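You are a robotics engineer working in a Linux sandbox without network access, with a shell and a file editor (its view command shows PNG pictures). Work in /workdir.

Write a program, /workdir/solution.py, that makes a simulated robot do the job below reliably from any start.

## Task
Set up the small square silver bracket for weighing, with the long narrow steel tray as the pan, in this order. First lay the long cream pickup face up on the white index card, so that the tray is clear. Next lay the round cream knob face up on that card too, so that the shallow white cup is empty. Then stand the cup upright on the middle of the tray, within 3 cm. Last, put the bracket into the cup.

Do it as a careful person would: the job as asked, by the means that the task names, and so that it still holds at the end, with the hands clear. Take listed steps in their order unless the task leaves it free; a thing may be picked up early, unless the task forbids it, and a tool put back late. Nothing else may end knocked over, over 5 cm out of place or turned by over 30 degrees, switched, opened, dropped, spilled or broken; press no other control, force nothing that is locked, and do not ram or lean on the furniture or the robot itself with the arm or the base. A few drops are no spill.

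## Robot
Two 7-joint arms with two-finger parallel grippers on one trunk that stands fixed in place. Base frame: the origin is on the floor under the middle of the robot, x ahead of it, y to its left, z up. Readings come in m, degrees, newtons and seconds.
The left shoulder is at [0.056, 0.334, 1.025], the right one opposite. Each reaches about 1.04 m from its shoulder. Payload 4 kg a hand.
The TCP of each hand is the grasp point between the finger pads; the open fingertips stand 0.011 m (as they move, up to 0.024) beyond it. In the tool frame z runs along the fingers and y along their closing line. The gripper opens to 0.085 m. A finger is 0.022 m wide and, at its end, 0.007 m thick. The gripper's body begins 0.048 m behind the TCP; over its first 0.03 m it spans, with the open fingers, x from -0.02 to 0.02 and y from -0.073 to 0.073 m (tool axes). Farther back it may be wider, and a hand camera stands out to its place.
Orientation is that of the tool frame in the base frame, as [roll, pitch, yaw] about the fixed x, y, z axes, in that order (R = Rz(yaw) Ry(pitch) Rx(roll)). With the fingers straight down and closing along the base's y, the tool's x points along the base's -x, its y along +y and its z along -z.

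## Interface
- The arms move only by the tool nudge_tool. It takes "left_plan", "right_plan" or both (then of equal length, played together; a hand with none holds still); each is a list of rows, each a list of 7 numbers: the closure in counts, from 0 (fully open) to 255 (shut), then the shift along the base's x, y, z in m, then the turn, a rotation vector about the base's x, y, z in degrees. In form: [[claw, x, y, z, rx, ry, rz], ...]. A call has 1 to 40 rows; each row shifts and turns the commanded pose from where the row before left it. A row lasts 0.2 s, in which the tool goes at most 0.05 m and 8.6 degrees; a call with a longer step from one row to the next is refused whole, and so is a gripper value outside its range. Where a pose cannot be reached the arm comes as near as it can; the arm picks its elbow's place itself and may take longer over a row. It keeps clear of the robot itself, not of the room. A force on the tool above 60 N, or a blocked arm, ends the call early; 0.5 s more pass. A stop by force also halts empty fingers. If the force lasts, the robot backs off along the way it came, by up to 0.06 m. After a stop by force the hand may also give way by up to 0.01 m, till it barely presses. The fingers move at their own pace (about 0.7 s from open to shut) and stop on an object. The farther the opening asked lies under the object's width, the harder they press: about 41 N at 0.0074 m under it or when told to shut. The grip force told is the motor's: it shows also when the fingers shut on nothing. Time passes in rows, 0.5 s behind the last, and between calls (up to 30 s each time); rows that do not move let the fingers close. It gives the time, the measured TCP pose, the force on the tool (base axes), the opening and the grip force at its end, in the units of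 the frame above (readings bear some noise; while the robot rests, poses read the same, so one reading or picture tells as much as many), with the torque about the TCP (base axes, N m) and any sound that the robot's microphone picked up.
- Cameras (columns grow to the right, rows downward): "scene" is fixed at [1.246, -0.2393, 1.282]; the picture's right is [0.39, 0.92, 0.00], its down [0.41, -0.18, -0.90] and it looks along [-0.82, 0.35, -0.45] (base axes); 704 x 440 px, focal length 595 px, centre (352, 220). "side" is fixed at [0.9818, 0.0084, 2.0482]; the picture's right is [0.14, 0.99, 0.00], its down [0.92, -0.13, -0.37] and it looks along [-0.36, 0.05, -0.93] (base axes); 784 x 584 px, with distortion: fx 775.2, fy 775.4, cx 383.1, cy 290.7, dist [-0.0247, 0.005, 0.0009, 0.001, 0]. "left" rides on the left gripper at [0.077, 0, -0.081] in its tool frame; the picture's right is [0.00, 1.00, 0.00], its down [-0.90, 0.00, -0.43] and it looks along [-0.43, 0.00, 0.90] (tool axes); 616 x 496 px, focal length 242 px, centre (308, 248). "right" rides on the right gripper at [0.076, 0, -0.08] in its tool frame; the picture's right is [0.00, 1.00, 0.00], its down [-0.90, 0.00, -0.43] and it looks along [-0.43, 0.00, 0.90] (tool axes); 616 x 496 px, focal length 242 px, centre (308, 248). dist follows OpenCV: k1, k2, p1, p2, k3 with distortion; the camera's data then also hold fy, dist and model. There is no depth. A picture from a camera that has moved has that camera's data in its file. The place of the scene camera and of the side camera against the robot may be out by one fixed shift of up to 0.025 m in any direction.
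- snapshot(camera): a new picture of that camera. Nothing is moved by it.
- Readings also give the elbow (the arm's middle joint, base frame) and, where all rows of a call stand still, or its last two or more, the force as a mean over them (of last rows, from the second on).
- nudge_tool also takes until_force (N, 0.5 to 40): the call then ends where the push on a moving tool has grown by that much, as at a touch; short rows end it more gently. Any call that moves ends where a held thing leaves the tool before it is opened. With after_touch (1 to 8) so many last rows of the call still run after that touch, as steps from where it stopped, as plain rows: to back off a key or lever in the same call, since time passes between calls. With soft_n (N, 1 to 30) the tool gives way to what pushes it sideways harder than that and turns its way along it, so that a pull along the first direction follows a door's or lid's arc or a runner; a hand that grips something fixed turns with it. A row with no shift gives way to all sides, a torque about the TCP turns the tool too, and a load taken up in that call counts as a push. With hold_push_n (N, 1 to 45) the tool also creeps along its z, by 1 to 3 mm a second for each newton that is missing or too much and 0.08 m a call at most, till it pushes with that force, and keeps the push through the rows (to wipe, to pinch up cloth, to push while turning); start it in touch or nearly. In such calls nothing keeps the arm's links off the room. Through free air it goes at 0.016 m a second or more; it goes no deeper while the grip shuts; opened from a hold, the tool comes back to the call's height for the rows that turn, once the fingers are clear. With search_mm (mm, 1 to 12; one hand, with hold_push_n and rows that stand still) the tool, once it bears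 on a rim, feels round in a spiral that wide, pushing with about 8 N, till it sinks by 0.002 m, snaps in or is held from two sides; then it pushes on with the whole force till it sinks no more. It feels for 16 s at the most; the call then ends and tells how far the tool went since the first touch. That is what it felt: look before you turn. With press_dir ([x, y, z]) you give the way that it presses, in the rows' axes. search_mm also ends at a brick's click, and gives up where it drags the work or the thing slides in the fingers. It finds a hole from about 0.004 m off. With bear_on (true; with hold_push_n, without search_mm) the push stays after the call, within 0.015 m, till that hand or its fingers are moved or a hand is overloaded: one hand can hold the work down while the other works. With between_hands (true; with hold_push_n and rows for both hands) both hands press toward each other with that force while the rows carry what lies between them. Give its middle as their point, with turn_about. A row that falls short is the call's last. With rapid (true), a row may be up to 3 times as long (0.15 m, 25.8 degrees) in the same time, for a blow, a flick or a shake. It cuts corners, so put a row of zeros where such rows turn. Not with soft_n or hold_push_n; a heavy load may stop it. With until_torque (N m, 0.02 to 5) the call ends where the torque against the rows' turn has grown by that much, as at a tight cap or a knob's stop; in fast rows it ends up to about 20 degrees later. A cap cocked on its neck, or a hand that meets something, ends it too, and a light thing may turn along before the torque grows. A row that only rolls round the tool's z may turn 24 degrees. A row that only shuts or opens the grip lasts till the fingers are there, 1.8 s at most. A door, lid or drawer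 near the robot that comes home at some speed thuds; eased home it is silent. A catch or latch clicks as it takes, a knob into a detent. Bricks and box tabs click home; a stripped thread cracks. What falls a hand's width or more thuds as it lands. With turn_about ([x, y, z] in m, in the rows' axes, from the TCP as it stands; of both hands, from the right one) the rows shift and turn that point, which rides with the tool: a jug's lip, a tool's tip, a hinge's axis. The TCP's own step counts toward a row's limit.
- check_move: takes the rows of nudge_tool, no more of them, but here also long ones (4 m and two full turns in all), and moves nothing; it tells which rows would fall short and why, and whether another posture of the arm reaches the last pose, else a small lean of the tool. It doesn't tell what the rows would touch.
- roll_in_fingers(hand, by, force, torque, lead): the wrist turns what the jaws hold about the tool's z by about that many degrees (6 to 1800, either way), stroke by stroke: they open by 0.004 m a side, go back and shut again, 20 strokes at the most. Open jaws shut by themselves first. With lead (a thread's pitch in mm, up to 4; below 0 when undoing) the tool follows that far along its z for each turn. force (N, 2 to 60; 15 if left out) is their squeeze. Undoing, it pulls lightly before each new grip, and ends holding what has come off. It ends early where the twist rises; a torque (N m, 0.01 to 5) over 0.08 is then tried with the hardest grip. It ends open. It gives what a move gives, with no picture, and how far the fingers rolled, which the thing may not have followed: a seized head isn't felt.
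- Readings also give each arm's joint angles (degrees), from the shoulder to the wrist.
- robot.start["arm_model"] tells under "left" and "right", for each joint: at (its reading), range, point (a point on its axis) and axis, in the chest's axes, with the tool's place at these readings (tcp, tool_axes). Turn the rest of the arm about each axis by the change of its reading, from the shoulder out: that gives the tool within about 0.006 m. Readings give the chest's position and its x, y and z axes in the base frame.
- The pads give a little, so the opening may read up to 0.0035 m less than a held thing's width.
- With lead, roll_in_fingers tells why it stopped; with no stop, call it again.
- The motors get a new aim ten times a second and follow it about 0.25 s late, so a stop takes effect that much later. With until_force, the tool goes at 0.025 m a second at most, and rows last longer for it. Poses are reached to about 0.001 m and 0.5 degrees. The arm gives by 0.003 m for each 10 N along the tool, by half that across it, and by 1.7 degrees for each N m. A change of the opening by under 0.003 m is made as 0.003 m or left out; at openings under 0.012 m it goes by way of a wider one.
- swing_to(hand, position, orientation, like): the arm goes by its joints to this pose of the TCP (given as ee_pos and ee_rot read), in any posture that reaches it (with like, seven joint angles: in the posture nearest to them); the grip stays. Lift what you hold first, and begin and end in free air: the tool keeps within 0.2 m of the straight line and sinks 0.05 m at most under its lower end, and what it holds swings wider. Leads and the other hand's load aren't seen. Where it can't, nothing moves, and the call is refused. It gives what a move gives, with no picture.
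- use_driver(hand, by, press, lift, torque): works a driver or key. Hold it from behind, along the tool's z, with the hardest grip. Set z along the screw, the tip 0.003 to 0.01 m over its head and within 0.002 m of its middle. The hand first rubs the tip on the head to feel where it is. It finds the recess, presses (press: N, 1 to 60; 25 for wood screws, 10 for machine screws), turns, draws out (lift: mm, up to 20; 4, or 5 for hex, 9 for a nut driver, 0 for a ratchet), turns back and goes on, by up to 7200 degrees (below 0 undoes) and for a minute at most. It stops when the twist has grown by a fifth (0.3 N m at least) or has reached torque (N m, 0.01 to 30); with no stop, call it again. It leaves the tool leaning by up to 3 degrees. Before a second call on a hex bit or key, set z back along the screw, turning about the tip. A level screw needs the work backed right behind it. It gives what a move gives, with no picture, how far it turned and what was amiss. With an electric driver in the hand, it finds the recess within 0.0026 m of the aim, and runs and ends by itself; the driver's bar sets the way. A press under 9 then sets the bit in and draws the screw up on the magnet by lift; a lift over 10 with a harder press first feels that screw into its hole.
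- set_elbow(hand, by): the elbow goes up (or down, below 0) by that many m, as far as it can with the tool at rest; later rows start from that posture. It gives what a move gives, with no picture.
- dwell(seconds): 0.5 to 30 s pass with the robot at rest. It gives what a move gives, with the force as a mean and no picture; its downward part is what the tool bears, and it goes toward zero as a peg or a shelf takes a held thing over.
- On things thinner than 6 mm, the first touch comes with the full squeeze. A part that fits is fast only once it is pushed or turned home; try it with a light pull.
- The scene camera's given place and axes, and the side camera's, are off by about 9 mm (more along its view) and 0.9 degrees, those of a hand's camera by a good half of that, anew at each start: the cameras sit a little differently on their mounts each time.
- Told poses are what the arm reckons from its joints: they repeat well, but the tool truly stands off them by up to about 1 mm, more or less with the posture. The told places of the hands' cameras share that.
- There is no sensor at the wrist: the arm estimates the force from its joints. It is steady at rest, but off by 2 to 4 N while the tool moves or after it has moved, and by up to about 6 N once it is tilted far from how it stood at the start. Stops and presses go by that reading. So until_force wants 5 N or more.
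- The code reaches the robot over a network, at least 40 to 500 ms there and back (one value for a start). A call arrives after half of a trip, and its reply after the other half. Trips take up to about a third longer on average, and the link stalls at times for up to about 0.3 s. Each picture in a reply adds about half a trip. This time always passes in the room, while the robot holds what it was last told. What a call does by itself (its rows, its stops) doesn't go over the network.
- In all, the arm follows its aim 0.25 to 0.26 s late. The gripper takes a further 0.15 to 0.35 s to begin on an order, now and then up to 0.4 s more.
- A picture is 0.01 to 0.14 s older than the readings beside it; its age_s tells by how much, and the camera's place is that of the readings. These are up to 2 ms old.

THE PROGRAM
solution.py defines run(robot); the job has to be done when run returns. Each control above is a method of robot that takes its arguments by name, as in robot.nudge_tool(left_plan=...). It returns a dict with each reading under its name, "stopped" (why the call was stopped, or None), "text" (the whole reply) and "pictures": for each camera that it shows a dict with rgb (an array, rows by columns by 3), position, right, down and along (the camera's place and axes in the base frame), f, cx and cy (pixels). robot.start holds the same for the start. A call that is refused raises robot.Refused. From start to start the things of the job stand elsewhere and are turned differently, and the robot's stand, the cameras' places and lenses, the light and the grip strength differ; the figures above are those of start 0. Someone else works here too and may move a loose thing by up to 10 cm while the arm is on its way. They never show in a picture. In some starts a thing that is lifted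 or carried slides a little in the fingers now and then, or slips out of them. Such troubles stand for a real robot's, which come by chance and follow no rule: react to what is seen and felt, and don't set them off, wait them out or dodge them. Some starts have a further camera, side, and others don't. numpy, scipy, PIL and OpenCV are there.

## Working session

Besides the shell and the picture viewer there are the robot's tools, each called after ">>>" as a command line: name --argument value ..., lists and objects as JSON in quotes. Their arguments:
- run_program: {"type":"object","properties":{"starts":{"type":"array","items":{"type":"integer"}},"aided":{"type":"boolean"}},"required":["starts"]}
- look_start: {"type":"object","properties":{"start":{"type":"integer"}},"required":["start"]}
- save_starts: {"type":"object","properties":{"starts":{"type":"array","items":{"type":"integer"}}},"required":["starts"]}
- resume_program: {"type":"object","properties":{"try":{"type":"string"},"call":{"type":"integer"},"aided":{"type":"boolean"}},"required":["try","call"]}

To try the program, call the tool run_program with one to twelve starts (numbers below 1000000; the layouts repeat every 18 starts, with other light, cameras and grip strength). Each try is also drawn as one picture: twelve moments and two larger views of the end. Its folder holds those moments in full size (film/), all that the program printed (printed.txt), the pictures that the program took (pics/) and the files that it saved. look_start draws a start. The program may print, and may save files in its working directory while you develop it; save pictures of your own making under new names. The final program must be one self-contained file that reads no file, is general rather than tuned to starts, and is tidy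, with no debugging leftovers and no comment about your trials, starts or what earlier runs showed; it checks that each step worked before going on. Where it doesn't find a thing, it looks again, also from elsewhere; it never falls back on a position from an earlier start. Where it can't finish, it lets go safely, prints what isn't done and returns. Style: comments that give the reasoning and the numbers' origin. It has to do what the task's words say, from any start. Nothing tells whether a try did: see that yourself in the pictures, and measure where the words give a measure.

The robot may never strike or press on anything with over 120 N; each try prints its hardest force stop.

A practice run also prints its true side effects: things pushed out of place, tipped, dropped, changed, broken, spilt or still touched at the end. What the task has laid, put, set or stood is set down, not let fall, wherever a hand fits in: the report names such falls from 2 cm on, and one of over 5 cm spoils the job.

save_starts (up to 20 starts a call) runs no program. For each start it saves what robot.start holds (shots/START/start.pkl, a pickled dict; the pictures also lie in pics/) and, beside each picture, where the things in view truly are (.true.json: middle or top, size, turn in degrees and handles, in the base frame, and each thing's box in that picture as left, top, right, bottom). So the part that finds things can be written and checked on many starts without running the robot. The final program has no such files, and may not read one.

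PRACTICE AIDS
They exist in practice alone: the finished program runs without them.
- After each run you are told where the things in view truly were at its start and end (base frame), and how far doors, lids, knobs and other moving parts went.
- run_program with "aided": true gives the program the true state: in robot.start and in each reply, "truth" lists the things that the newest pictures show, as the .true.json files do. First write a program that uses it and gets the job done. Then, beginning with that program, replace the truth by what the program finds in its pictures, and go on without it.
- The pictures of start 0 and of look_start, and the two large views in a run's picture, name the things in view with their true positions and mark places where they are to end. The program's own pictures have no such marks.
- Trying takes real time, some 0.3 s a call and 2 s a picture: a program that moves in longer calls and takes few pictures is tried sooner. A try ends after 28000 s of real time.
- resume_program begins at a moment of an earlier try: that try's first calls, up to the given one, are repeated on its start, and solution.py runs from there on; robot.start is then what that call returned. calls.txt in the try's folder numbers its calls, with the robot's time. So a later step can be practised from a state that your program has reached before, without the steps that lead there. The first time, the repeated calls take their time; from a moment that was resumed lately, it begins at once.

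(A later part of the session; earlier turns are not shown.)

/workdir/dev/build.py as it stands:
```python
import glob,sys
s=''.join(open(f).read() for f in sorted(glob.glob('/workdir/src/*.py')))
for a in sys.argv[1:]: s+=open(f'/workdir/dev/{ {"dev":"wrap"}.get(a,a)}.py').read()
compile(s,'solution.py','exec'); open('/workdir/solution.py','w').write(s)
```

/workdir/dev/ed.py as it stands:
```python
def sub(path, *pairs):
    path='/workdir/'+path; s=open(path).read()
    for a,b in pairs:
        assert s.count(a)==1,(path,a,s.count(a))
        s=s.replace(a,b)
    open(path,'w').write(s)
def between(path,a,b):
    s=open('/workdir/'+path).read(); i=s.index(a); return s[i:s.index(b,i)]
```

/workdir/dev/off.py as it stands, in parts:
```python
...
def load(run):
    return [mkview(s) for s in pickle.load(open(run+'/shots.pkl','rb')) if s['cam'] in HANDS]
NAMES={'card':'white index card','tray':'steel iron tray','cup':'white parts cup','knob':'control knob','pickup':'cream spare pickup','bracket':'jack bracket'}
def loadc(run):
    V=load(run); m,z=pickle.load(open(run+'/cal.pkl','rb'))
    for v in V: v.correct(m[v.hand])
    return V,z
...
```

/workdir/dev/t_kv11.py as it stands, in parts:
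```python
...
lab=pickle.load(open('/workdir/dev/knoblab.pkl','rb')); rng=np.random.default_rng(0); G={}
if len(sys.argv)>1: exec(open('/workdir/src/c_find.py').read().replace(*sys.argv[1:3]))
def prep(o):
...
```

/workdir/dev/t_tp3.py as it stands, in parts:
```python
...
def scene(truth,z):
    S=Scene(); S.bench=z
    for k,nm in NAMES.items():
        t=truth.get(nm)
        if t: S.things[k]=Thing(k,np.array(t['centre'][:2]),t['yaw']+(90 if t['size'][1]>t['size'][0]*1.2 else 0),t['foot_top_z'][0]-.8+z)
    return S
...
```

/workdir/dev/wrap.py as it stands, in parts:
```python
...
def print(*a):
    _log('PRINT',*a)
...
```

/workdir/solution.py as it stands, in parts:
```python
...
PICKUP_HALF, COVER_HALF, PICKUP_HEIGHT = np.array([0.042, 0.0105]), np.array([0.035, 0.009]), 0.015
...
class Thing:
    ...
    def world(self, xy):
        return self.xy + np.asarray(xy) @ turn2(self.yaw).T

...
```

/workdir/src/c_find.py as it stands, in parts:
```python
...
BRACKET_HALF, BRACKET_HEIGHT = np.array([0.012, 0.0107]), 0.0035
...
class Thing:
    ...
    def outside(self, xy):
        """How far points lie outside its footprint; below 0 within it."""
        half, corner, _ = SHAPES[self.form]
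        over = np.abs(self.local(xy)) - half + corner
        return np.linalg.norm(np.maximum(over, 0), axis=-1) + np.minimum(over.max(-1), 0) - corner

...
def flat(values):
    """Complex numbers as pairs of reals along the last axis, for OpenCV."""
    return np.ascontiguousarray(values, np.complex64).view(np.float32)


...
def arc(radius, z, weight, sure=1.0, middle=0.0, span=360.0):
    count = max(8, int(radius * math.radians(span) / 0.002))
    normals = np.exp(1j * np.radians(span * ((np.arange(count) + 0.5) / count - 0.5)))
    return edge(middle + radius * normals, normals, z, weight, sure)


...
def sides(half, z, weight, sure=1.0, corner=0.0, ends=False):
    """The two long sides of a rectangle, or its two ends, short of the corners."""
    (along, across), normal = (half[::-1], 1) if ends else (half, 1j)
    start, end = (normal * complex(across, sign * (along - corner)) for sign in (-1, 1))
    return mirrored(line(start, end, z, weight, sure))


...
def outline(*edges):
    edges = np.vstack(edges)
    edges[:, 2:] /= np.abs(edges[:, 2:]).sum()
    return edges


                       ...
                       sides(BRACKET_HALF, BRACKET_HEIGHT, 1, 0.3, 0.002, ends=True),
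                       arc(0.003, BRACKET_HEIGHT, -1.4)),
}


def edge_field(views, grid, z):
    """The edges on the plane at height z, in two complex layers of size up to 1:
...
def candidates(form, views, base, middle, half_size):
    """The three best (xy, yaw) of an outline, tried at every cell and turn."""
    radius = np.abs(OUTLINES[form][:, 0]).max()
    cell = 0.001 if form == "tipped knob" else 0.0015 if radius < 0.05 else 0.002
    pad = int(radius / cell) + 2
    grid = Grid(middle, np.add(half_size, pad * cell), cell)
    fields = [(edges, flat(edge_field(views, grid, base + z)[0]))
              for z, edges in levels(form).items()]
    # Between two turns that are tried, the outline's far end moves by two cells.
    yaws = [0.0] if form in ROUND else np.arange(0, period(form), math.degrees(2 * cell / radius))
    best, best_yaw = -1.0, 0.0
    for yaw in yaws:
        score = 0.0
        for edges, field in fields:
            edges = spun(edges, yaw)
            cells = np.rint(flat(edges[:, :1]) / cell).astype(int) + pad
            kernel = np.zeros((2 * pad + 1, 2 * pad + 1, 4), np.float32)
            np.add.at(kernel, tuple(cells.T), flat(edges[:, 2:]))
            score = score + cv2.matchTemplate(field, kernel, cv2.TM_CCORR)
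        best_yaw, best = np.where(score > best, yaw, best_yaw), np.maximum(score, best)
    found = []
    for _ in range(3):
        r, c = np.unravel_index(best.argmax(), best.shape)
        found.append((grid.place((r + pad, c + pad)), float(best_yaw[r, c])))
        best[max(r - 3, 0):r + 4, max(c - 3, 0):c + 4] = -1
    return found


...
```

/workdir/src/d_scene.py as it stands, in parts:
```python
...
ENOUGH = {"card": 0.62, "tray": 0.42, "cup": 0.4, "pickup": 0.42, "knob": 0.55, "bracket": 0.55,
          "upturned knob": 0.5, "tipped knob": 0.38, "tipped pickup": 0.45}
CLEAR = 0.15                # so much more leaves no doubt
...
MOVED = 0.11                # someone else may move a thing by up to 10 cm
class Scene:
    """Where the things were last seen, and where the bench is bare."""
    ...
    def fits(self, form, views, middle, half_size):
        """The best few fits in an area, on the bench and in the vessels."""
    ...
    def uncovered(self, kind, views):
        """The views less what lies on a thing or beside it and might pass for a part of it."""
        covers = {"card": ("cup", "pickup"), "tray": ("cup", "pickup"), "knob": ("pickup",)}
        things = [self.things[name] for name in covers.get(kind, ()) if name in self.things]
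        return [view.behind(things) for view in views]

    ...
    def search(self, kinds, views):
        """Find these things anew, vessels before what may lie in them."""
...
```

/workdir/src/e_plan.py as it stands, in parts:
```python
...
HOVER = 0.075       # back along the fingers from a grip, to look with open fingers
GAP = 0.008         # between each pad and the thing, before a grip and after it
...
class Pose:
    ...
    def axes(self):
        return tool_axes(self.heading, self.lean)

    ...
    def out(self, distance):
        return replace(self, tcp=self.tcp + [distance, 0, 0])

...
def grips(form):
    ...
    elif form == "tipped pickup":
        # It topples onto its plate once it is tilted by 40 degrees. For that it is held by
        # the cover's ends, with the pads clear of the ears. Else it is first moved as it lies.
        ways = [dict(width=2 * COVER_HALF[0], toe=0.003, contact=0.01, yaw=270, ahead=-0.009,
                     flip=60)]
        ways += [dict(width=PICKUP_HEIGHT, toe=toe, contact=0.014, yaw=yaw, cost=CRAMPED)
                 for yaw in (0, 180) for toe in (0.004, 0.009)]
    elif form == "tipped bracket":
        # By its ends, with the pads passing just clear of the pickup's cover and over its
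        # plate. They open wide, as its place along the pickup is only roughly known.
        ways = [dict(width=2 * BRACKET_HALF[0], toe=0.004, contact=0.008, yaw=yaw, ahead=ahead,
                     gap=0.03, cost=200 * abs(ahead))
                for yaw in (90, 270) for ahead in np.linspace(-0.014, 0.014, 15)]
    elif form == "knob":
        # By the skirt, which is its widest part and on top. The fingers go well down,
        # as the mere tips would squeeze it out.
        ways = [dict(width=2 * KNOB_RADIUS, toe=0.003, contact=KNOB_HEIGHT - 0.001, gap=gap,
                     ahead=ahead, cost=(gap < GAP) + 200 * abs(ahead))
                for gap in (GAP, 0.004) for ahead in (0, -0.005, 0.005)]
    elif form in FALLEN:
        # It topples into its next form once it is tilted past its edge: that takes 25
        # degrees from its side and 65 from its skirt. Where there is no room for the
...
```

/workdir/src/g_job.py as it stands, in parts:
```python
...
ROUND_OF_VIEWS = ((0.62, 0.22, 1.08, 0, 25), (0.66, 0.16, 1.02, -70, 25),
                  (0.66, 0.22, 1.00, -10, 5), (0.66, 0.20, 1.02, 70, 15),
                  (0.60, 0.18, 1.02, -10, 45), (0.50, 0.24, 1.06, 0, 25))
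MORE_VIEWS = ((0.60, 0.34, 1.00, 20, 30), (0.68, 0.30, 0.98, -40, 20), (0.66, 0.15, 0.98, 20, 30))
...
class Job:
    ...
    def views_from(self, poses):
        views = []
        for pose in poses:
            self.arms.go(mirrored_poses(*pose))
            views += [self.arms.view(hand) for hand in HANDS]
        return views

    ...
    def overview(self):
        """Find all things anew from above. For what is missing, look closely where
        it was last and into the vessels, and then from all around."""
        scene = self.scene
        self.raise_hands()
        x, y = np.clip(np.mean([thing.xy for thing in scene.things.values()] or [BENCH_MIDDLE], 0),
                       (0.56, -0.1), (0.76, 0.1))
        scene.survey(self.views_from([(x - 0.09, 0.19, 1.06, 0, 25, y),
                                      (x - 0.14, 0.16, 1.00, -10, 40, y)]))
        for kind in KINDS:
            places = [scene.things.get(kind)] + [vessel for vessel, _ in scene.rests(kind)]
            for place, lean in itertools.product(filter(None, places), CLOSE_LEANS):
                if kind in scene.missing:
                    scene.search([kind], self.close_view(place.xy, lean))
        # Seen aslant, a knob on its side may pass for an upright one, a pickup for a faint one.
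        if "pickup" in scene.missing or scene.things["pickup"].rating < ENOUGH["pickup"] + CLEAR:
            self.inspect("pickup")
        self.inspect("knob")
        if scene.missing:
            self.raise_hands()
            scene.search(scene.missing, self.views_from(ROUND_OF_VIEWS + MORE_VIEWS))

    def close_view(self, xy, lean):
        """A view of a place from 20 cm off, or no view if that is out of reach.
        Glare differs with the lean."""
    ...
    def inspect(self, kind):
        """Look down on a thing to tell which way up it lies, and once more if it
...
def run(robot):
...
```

View /workdir/pics/show.png

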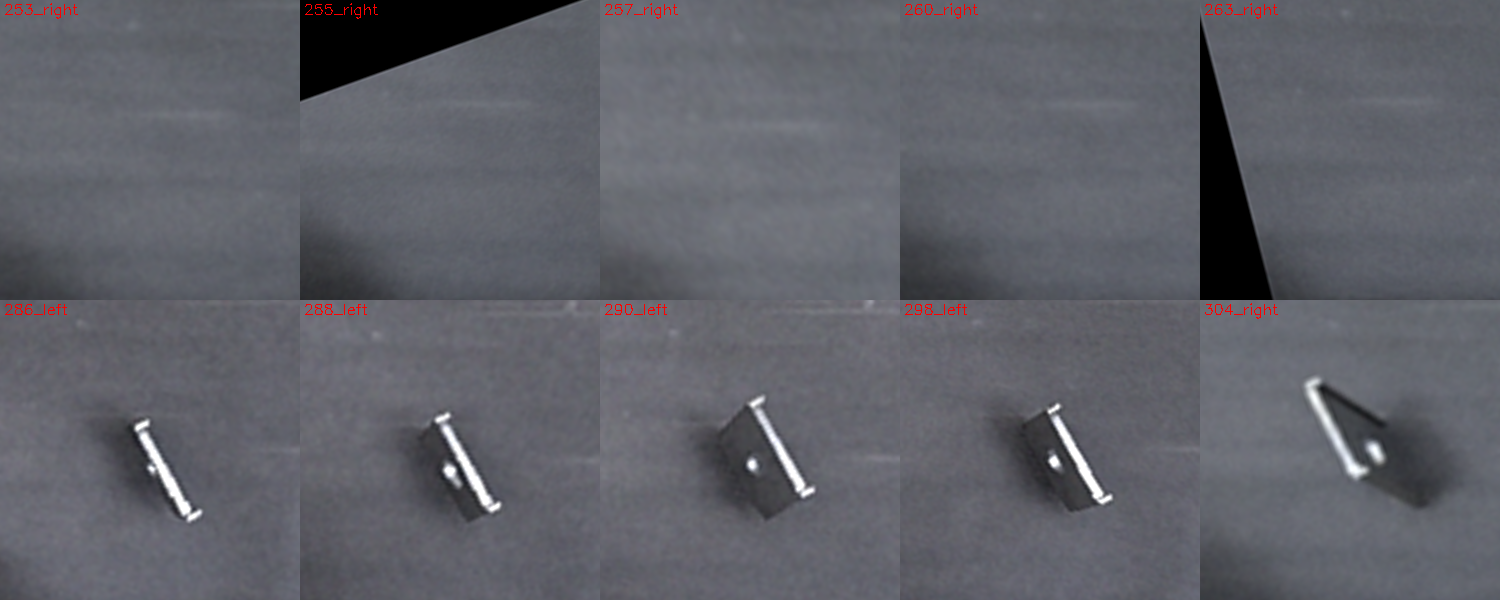

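```bash
cd /workdir && cat dev/off.py | head -30; python3 - <<'E'
exec(open('dev/ed.py').read())
sub('src/d_scene.py',('''        covers = {"card": ("cup", "pickup"), "tray": ("cup", "pickup"), "knob": ("pickup",)}
''','''        covers = {"card": ("cup", "pickup"), "tray": ("cup", "pickup"), "knob": ("pickup",),
                  "bracket": ("knob",)}
'''),
('''"tipped knob": 0.38, "tipped pickup": 0.45}''','''"tipped knob": 0.38, "tipped pickup": 0.45, "tipped bracket": 0.6}'''))
sub('src/c_find.py',('''                       arc(0.003, BRACKET_HEIGHT, -1.4)),
''','''                       arc(0.003, BRACKET_HEIGHT, -1.4)),
    # On its edge its faces are dark, and its top edge shines as a line 2.4 mm wide.
    "tipped bracket": outline(sides((BRACKET_HALF[0], 0.0012), 2 * BRACKET_HALF[1], 1),
                              sides((BRACKET_HALF[0], 0.0012), 2 * BRACKET_HALF[1], 1, ends=True)),
'''),
('''cell = 0.001 if form == "tipped knob" else''','''cell = 0.001 if form in ("tipped knob", "tipped bracket") else'''))
E
python3 dev/build.py; grep -l "tilt 9[0-9]\|tilt 8[0-9]" runs/047*/log.txt | while read f; do grep -H "DROP bracket" $f | grep -E "tilt (8|9)[0-9]$" | cut -c1-140; done
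```

```text
import pickle,glob,time,sys,os
ns={}
src=''.join(open(f).read() for f in sorted(glob.glob('/workdir/src/*.py')))
exec(compile(src,'lib','exec'),globals())
np.set_printoptions(precision=2,suppress=True,linewidth=200)
def mkview(s):
    h=s['cam']; r=s['rep']
    v=View(h,s['pic'],np.array(r[h+'_ee_pos']),Rotation.from_euler('xyz',r[h+'_ee_rot'],degrees=True).as_matrix(),r[h+'_opening'])
    v.tag=s['tag']; v.truth=s.get('truth'); return v
def load(run):
    return [mkview(s) for s in pickle.load(open(run+'/shots.pkl','rb')) if s['cam'] in HANDS]
NAMES={'card':'white index card','tray':'steel iron tray','cup':'white parts cup','knob':'control knob','pickup':'cream spare pickup','bracket':'jack bracket'}
def loadc(run):
    V=load(run); m,z=pickle.load(open(run+'/cal.pkl','rb'))
    for v in V: v.correct(m[v.hand])
    return V,z
def tile(ims,n):
    ims=list(ims)
    while len(ims)%n: ims.append(ims[0]*0)
    return np.vstack([np.hstack(ims[i:i+n]) for i in range(0,len(ims),n)])
runs/047_start44/log.txt:[506.6 c231] PRINT DROP bracket row 10/14 h49 -> [0.864, 0.144, 0.812] tilt 90
```

```bash
cd /workdir && cat > dev/t_stand.py <<'E'
exec(open('/workdir/dev/off.py').read())
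from multiprocessing import Pool
def one(run):
    try: V,z=loadc(run)
    except Exception: return []
    F=pickle.load(open(run+'/finds.pkl','rb')); out=[]; i=0; n=0
    while i<len(V)-2:
        tri=V[i:i+3]; le=[round(math.degrees(math.atan2(v.axes[2,0],-v.axes[2,2]))) for v in tri]
        if le==[25,10,40] and len({v.hand for v in tri})==1:
            f=[f for f in F if f['last']<=i+2][-1]; S=Scene(); S.bench=z
            S.things={k:Thing(k,*t) for k,t in f['things'].items()}
            mid=(tri[0].tcp+HOVER*tri[0].axes[:,2])[:2]; T=tri[-1].truth.get(NAMES['bracket'])
            standing=T and 50<T['tilt']<130
            n+=1
            if standing or n%3==0:
                t=max(S.fits('tipped bracket',S.uncovered('bracket',tri),mid,MOVED),key=lambda t:t.rating)
                true=bool(standing and np.linalg.norm(t.xy-T['centre'][:2])<0.012)
                near=bool(standing and np.linalg.norm(mid-T['centre'][:2])<0.11)
                out.append((run[-14:],i,true,near,round(t.rating,2),T and T['tilt'],np.round((t.xy-T['centre'][:2])*1000) if true else min(S.things,key=lambda k:abs(S.things[k].outside(t.xy)))))
            i+=3
        else: i+=1
    return out
runs=sorted(glob.glob('/workdir/runs/057_*')+glob.glob('/workdir/runs/047_*')+glob.glob('/workdir/runs/055_*'))
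with Pool(min(6,os.cpu_count())) as p: R=sum(p.map(one,runs),[])
print('true:',*[r for r in R if r[2]][:14],sep='\n'); print('missed:',[(r[0],r[1],r[4],r[5]) for r in R if r[3] and not r[2]][:10])
f=sorted([r for r in R if not r[2]],key=lambda r:-r[4]); print(len(f),'false top:',[(r[4],r[6]) for r in f[:12]])
E
timeout 570 python3 dev/t_stand.py 2>&1 | tail -20 | sed 's/np.float[0-9]*//g; s/array//g'
```

```text
true:
('ns/047_start44', 81, True, False, (0.65), 90, ([2., 1.]))
('ns/047_start44', 84, True, False, (0.66), 90, ([2., 1.]))
('ns/047_start44', 120, True, False, (0.65), 90, ([2., 1.]))
('uns/057_start5', 78, True, True, (0.79), 90, ([-0.,  0.]))
('uns/057_start5', 81, True, True, (0.79), 90, ([-0., -0.]))
('uns/057_start5', 123, True, True, (0.77), 90, ([-0., -0.]))
('uns/057_start5', 134, True, True, (0.78), 90, ([-0., -0.]))
('uns/057_start5', 137, True, True, (0.76), 90, ([-0., -0.]))
('uns/057_start5', 140, True, True, (0.78), 90, ([-0., -0.]))
('uns/057_start5', 171, True, True, (0.76), 90, ([-0.,  0.]))
('uns/057_start5', 177, True, True, (0.76), 90, ([-0., -0.]))
missed: [('55_start310010', 22, (0.46), 64), ('55_start310010', 53, (0.47), 64)]
67 false top: [((0.51), 'tray'), ((0.51), 'bracket'), ((0.5), 'tray'), ((0.5), 'tray'), ((0.5), 'pickup'), ((0.5), 'tray'), ((0.5), 'tray'), ((0.5), 'cup'), ((0.49), 'cup'), ((0.49), 'cup'), ((0.49), 'card'), ((0.49), 'tray')]
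```

```bash
cd /workdir && python3 - <<'E'
exec(open('dev/ed.py').read())
sub('src/d_scene.py',('"tipped bracket": 0.6}','"tipped bracket": 0.58}'))
sub('src/e_plan.py',(between('src/e_plan.py','''        # By its ends, with the pads passing''','''    elif form == "knob":'''),
'''        # By its ends, and tilted so that it falls flat. If it leans on the pickup, the pads have
        # to pass beside that, and they open wide as its place is then only roughly known.
        ways = [dict(width=2 * BRACKET_HALF[0], toe=0.004, contact=0.008, yaw=yaw, flip=30,
                     ahead=ahead, gap=gap, cost=200 * abs(ahead) + 3 * (gap == GAP))
                for yaw in (90, 270) for gap in (0.03, GAP)
                for ahead in np.linspace(-0.014, 0.014, 15)]
'''))
sub('src/g_job.py',('''            scene.search(scene.missing, self.views_from(ROUND_OF_VIEWS + MORE_VIEWS))
''','''            scene.search(scene.missing, self.views_from(ROUND_OF_VIEWS + MORE_VIEWS))
        if "bracket" in scene.missing:
            self.inspect("bracket")     # it may have landed on its edge
'''))
E
awk 'length>100' src/*.py; grep -n "c229\|c230\|c231" runs/057_start5/log.txt | cut -c1-100 | head -3; sed -n 229,234p runs/057_start5/calls.txt | tr '\n' ';'; python3 dev/build.py dev x_seed x_few
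```

```text
    cell = 0.001 if form in ("tipped knob", "tipped bracket") else 0.0015 if radius < 0.05 else 0.002
129:[512.1 c229]    STOP: stopped in row 16 (right hand): the held thing left the tool; the commande
130:[512.1 c229] PRINT Looking again: stopped in row 16 (right hand): the held thing left the tool; 
229 512.1 s nudge_tool;230 513.9 s nudge_tool;231 516.1 s nudge_tool;232 518.3 s nudge_tool;233 519.8 s nudge_tool;234 522.4 s swing_to;
```

>>> resume_program --try "057_start5" --call 232 --aided true

```text
start 5: the program ran to its end; ended at 834 s after 143 calls; force stops 0; side effects: none; picture: runs/058_start5/film.png
truly, at the start (base frame, m): cream spare pickup middle [0.697, 0.094, 0.811], turned -73.0 degrees; white index card middle [0.705, -0.14, 0.8], turned -90.0 degrees; control knob middle [0.725, 0.38, 0.81], turned -90.0 degrees; white parts cup middle [0.725, 0.38, 0.815], turned -90.0 degrees; steel iron tray top [0.705, 0.13, 0.804], turned -90.0 degrees; jack bracket middle [0.739, -0.244, 0.802], turned -35.0 degrees; steel iron tray middle [0.705, 0.13, 0.806], turned -90.0 degrees; nine volt battery middle [0.805, -0.122, 0.808], turned -90.0 degrees
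truly, at the end (base frame, m): cream spare pickup middle [0.719, -0.149, 0.808], turned -90.0 degrees; white index card middle [0.705, -0.14, 0.8], turned -90.0 degrees; control knob middle [0.689, -0.106, 0.806], turned -129.0 degrees; white parts cup middle [0.707, 0.132, 0.827], turned -92.0 degrees; steel iron tray top [0.705, 0.13, 0.804], turned -90.0 degrees; jack bracket middle [0.705, 0.129, 0.818], turned -54.0 degrees
truly, parts that move: ink pad lid turns from 0 (shut) to 115 (open) degrees: -0 at the start, -0 to -0 on the way, -0 at the end; third tuning peg turns from 0 (shut) to 360 (open) degrees: 0 at the start, 0 to 0 on the way, 0 at the end; second tuning peg turns from 0 (shut) to 360 (open) degrees: 0 at the start, 0 to 0 on the way, 0 at the end; first tuning peg turns from 0 (shut) to 360 (open) degrees: 0 at the start, 0 to 0 on the way, 0 at the end; fourth tuning peg turns from 0 (shut) to 360 (open) degrees: -0 at the start, -0 to -0 on the way, -0 at the end; fifth tuning peg turns from 0 (shut) to 360 (open) degrees: -0 at the start, -0 to -0 on the way, -0 at the end; sixth tuning peg turns from 0 (shut) to 360 (open) degrees: -0 at the start, -0 to -0 on the way, -0 at the end; control plate tone knob turns from 0 (shut) to 300 (open) degrees: 0 at the start, 0 to 0 on the way, 0 at the end
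```

```bash
cd /workdir && python3 dev/build.py; grep -E "bracket|PRINT|feel|PLAN|grip|Error|STOP" runs/058_start5/log.txt | grep -v "bracket None\|(knob)#.* knob\|(knob)#.* pickup" | sed 's/  */ /g; s/array//' | cut -c1-150 | head -30
```

```text
[587.3 c26] feel True above goal 11.1 [1.6, -1.4, 0.8]
[599.8 c31] feel True above goal 10.7 [0.2, 0.7, 1.2]
[711.4 c94] PRINT(knob)#46/2 tipped bracket [0.7808 0.0508] 209 b0.8001 sc0.79 seen1.00 | err [-0.2 -0.2] dz0.1 yaw0 tilt90
[716.2 c98] PRINT(knob)#48/2 tipped bracket [0.7806 0.0507] 209 b0.8001 sc0.81 seen1.00 | err [-0.4 -0.3] dz0.1 yaw0 tilt90
[716.2 c98] PRINT(aside) bracket
[716.2 c98] PRINT right left tipped bracket lean 25 flip 30 h -61 -46 [ 0.699 -0.321] 6.8
[729.4 c102] feel False above goal -1.3 [1.9, -0.3, -2.4]
[731.4 c103] grip 0.0241 17.9 [0.7792 0.0551 0.8289]
[738.8 c104] grip 0.0241 18.6 [ 0.689 -0.3134 0.8334]
[741.0 c105] feel False above goal 0.1 [1.8, -2.0, -2.4]
[747.4 c109] find#49/1 bracket [ 0.6937 -0.3169] 44 b0.8001 sc0.88 seen1.00 | err [-0.3 0.1] dz0.1 yaw0 tilt180
[747.4 c109] PLAN True ('right', 'bracket', 'lean', 20, 'toe', 0.0008, 'yaw', 90, 'gap', 0.008, 'h', -46, 36, ([0.7066, 0.1308]), 2.09)
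[757.2 c113] find#50/1 bracket [ 0.6947 -0.3185] 44 b0.8001 sc0.87 seen1.00 | err [ 0.7 -1.5] dz0.1 yaw-0 tilt180
[761.2 c116] find#51/1 bracket [ 0.6948 -0.3185] 45 b0.8001 sc0.91 seen1.00 | err [ 0.8 -1.5] dz0.1 yaw1 tilt180
[765.7 c117] feel True above goal 9.2 [1.4, -0.3, 1.4]
[768.5 c119] grip 0.0241 18.3 [ 0.6965 -0.3191 0.8271]
[776.7 c120] grip 0.0241 17.8 [0.7068 0.1303 0.8751]
[776.7 c121] INHAND bracket [-2.2 0.6 0.6] tilt 180 yaw 0
[782.5 c122] feel False above goal -0.3 [-0.2, 0.0, 0.3]
[789.0 c126] find#53/1 bracket [0.7051 0.1283] 126 b0.8161 sc0.72 seen1.00 | err [ 0.1 -0.7] dz0.1 yaw0 tilt180
[814.2 c135] find#58/1 bracket [0.7046 0.1286] 125 b0.8161 sc0.73 seen1.00 | err [-0.4 -0.4] dz0.1 yaw-1 tilt180
[833.6 c143] PRINT All four steps are done.
```

```bash
cd /workdir; python3 - <<'E'
exec(open('dev/ed.py').read())
s=open('src/c_find.py').read()
old='''    cell = 0.001 if form in ("tipped knob", "tipped bracket") else 0.0015 if radius < 0.05 else 0.002
'''
if old in s:
    sub('src/c_find.py',(old,'''    fine = form in ("tipped knob", "tipped bracket")    # their edges lie close together
    cell = 0.001 if fine else 0.0015 if radius < 0.05 else 0.002
'''))
E
awk 'length>100' src/*.py; diff <(cat src_v8/*.py) <(cat src/*.py) | grep '^>' | cut -c1-105; python3 dev/build.py dev x_seed x_few
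```

```text
> FALLEN = {"tipped pickup": "pickup", "tipped knob": "knob", "upturned knob": "tipped knob",
>           "tipped bracket": "bracket"}
>           "bracket": (BRACKET_HALF, 0.0, BRACKET_HEIGHT),
>           "tipped bracket": (np.array([BRACKET_HALF[0], 0.005]), 0.0, 2 * BRACKET_HALF[1])}
>     # On its edge its faces are dark, and its top edge shines as a line 2.4 mm wide.
>     "tipped bracket": outline(sides((BRACKET_HALF[0], 0.0012), 2 * BRACKET_HALF[1], 1),
>                               sides((BRACKET_HALF[0], 0.0012), 2 * BRACKET_HALF[1], 1, ends=True)),
> def footprint(kind, yaw):
>     """Points on a thing's outline, from its middle."""
>     return flat(spun(OUTLINES[kind], yaw)[:, :1])
> 
> 
>     fine = form in ("tipped knob", "tipped bracket")    # their edges lie close together
>     cell = 0.001 if fine else 0.0015 if radius < 0.05 else 0.002
>           "upturned knob": 0.5, "tipped knob": 0.38, "tipped pickup": 0.45, "tipped bracket": 0.58}
>         covers = {"card": ("cup", "pickup"), "tray": ("cup", "pickup"), "knob": ("pickup",),
>                   "bracket": ("knob",)}
>     def free_around(self, xy, kind):
>         """How far each point is from whatever else lies on the bench."""
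>         return np.min([self.lookup(self.off_clutter, xy)]
>                       + [thing.outside(xy) for thing in self.others(kind)], axis=0)
> 
>     elif form == "tipped bracket":
>         # By its ends, and tilted so that it falls flat. If it leans on the pickup, the pads have
>         # to pass beside that, and they open wide as its place is then only roughly known.
>         ways = [dict(width=2 * BRACKET_HALF[0], toe=0.004, contact=0.008, yaw=yaw, flip=30,
>                      ahead=ahead, gap=gap, cost=200 * abs(ahead) + 3 * (gap == GAP))
>                 for yaw in (90, 270) for gap in (0.03, GAP)
>                 for ahead in np.linspace(-0.014, 0.014, 15)]
>         underside = at_height(footprint(grip.kind, grip.yaw)[::4], 0.0)
>         for first, last in itertools.product((0, 0.025, 0.05, 0.08, 0.12), repeat=2):
>             places = tcps[:, None, :2] + loads[..., :2]
>             ground = self.scene.ground(places, grip.kind, 0.012)
>             # A row over something counts as much as five that pass 2 cm clear of it.
>             free = self.scene.free_around(places[:, :len(underside)], grip.kind).min(1)
>             length = len(line) + 4 * np.clip(1 - free / 0.02, 0, 1).sum()
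>         if "bracket" in scene.missing:
>             self.inspect("bracket")     # it may have landed on its edge
>             edge = spot.xy + footprint(kind, spot.yaw or 0.0)
>         if arms.feel(hand, goal.back(-0.012) if grip.form == "bracket" else goal):
>         elif grip.form == "bracket":
>     def leaning_bracket(self):
>         """Where the bracket has fallen against the pickup: how it must be leaning on that.
>         It is then hardly seen, or seen nearer than it could lie flat. Else None."""
>         bracket, pickup = self.scene.things.get("bracket"), self.scene.things["pickup"]
>         near = 0.025 if "bracket" in self.scene.missing else 0.008
>         if bracket is None or pickup.outside(bracket.xy) > near:
>             return None
>         along, across = pickup.local(bracket.xy)
>         return Thing("tipped bracket", pickup.world((along, math.copysign(0.014, across))),
>                      pickup.yaw, pickup.base)
> 
>         elif kind == "bracket" and self.leaning_bracket():
>             self.scene.note(self.leaning_bracket())
>             self.set_aside(kind, self.handy_spots(kind, HANDS))
```

>>> resume_program --try "054_start310010" --call 89 --aided true

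```text
start 310010: the program ran to its end; ended at 602 s after 192 calls; force stops 0; side effects: none; picture: runs/059_start310010/film.png
truly, at the start (base frame, m): cream spare pickup middle [0.705, 0.0, 0.811], turned -90.0 degrees; white index card middle [0.705, -0.19, 0.8], turned -90.0 degrees; control knob middle [0.725, 0.33, 0.81], turned -90.0 degrees; white parts cup middle [0.725, 0.33, 0.815], turned -90.0 degrees; steel iron tray top [0.705, 0.08, 0.804], turned -90.0 degrees; jack bracket middle [0.739, -0.28, 0.802], turned -61.0 degrees; steel iron tray middle [0.705, 0.08, 0.806], turned -90.0 degrees
truly, at the end (base frame, m): cream spare pickup middle [0.72, -0.182, 0.808], turned -90.0 degrees; white index card middle [0.705, -0.19, 0.8], turned -90.0 degrees; control knob middle [0.687, -0.153, 0.806], turned -96.0 degrees; white parts cup middle [0.705, 0.084, 0.827], turned -82.0 degrees; steel iron tray top [0.705, 0.08, 0.804], turned -90.0 degrees; jack bracket middle [0.701, 0.083, 0.818], turned -57.0 degrees
truly, parts that move: ink pad lid turns from 0 (shut) to 115 (open) degrees: -0 at the start, -0 to -0 on the way, -0 at the end; third tuning peg turns from 0 (shut) to 360 (open) degrees: 0 at the start, 0 to 0 on the way, 0 at the end; second tuning peg turns from 0 (shut) to 360 (open) degrees: 0 at the start, 0 to 0 on the way, 0 at the end; first tuning peg turns from 0 (shut) to 360 (open) degrees: 0 at the start, 0 to 0 on the way, 0 at the end; fourth string post turns from 0 (shut) to 360 (open) degrees: -0 at the start, -0 to -0 on the way, -0 at the end; sixth tuning peg turns from 0 (shut) to 360 (open) degrees: -0 at the start, -0 to -0 on the way, -0 at the end; fifth tuning peg turns from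 0 (shut) to 360 (open) degrees: -0 at the start, -0 to -0 on the way, -0 at the end; third string post turns from 0 (shut) to 360 (open) degrees: 0 at the start, 0 to 0 on the way, 0 at the end
```

```bash
cd /workdir && python3 dev/build.py; d=$(ls -d runs/*_start310010 | tail -1); echo $d; grep -E "PRINT|grip|Error|STOP" $d/log.txt | grep -v "bracket None\|(knob)#.* knob\|(knob)#.* pickup" | sed 's/  */ /g; s/array//' | cut -c1-140 | head -16
```

```text
runs/059_start310010
[412.9 c99] PRINT(knob)#48/3 tipped bracket [ 0.7388 -0.1455] 268 b0.8004 sc0.46 seen0.97 | err [ 3.8 41.5] dz0.4 yaw7 tilt64
[418.8 c105] PRINT(knob)#51/3 tipped bracket [ 0.8043 -0.1489] -0 b0.8004 sc0.48 seen1.00 | err [69.3 38.1] dz0.4 yaw-81 tilt64
[423.0 c109] PRINT(knob)#53/2 tipped bracket [ 0.7447 -0.14 ] 267 b0.8004 sc0.52 seen0.97 | err [ 9.7 47. ] dz0.4 yaw6 tilt64
[423.0 c109] PRINT(aside) bracket
[423.0 c109] PRINT right right tipped bracket lean 5 flip 30 h 0 1 [ 0.699 -0.321] 3.2
[436.9 c114] grip 0.0245 28.6 [ 0.7439 -0.2074 0.8277]
[441.3 c115] grip 0.0241 27.7 [ 0.6993 -0.3205 0.8389]
[463.4 c129] grip 0.0241 28.5 [ 0.7129 -0.319 0.8274]
[465.6 c130] STOP: stopped in row 7 (right hand): the held thing left the tool; the commanded pose is now the [([0.7805, -0.3198, 0.8331], [
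[465.6 c130] PRINT Looking again: stopped in row 7 (right hand): the held thing left the tool; the commanded pose is now the measured one
[536.1 c165] grip 0.0241 27.9 [ 0.7522 -0.3172 0.8273]
[542.9 c166] grip 0.0241 28.3 [0.7032 0.0853 0.8765]
[602.4 c192] PRINT All four steps are done.
```

```bash
cd /workdir && python3 - <<'E'
exec(open('dev/ed.py').read())
sub('src/g_job.py',('''        near = 0.025 if "bracket" in self.scene.missing else 0.008
''','''        # The place of a slip is known to about 25 mm; lying flat takes at least 10 mm.
        near = 0.025 if "bracket" in self.scene.missing else 0.008
'''),('''        return Thing("tipped bracket", pickup.world((along, math.copysign(0.014, across))),
                     pickup.yaw, pickup.base)
''','''        # With its top on the cover's edge, its middle is about 5 mm off that.
        xy = pickup.world((along, math.copysign(COVER_HALF[1] + 0.005, across)))
        return Thing("tipped bracket", xy, pickup.yaw, pickup.base)
'''))
E
awk 'length>100' src/*.py; python3 dev/build.py; grep -c "_log\|pickle\|truth" solution.py; wc -l solution.py; rm -rf src_v9; cp -r src src_v9
```

```text
0
1668 solution.py
```

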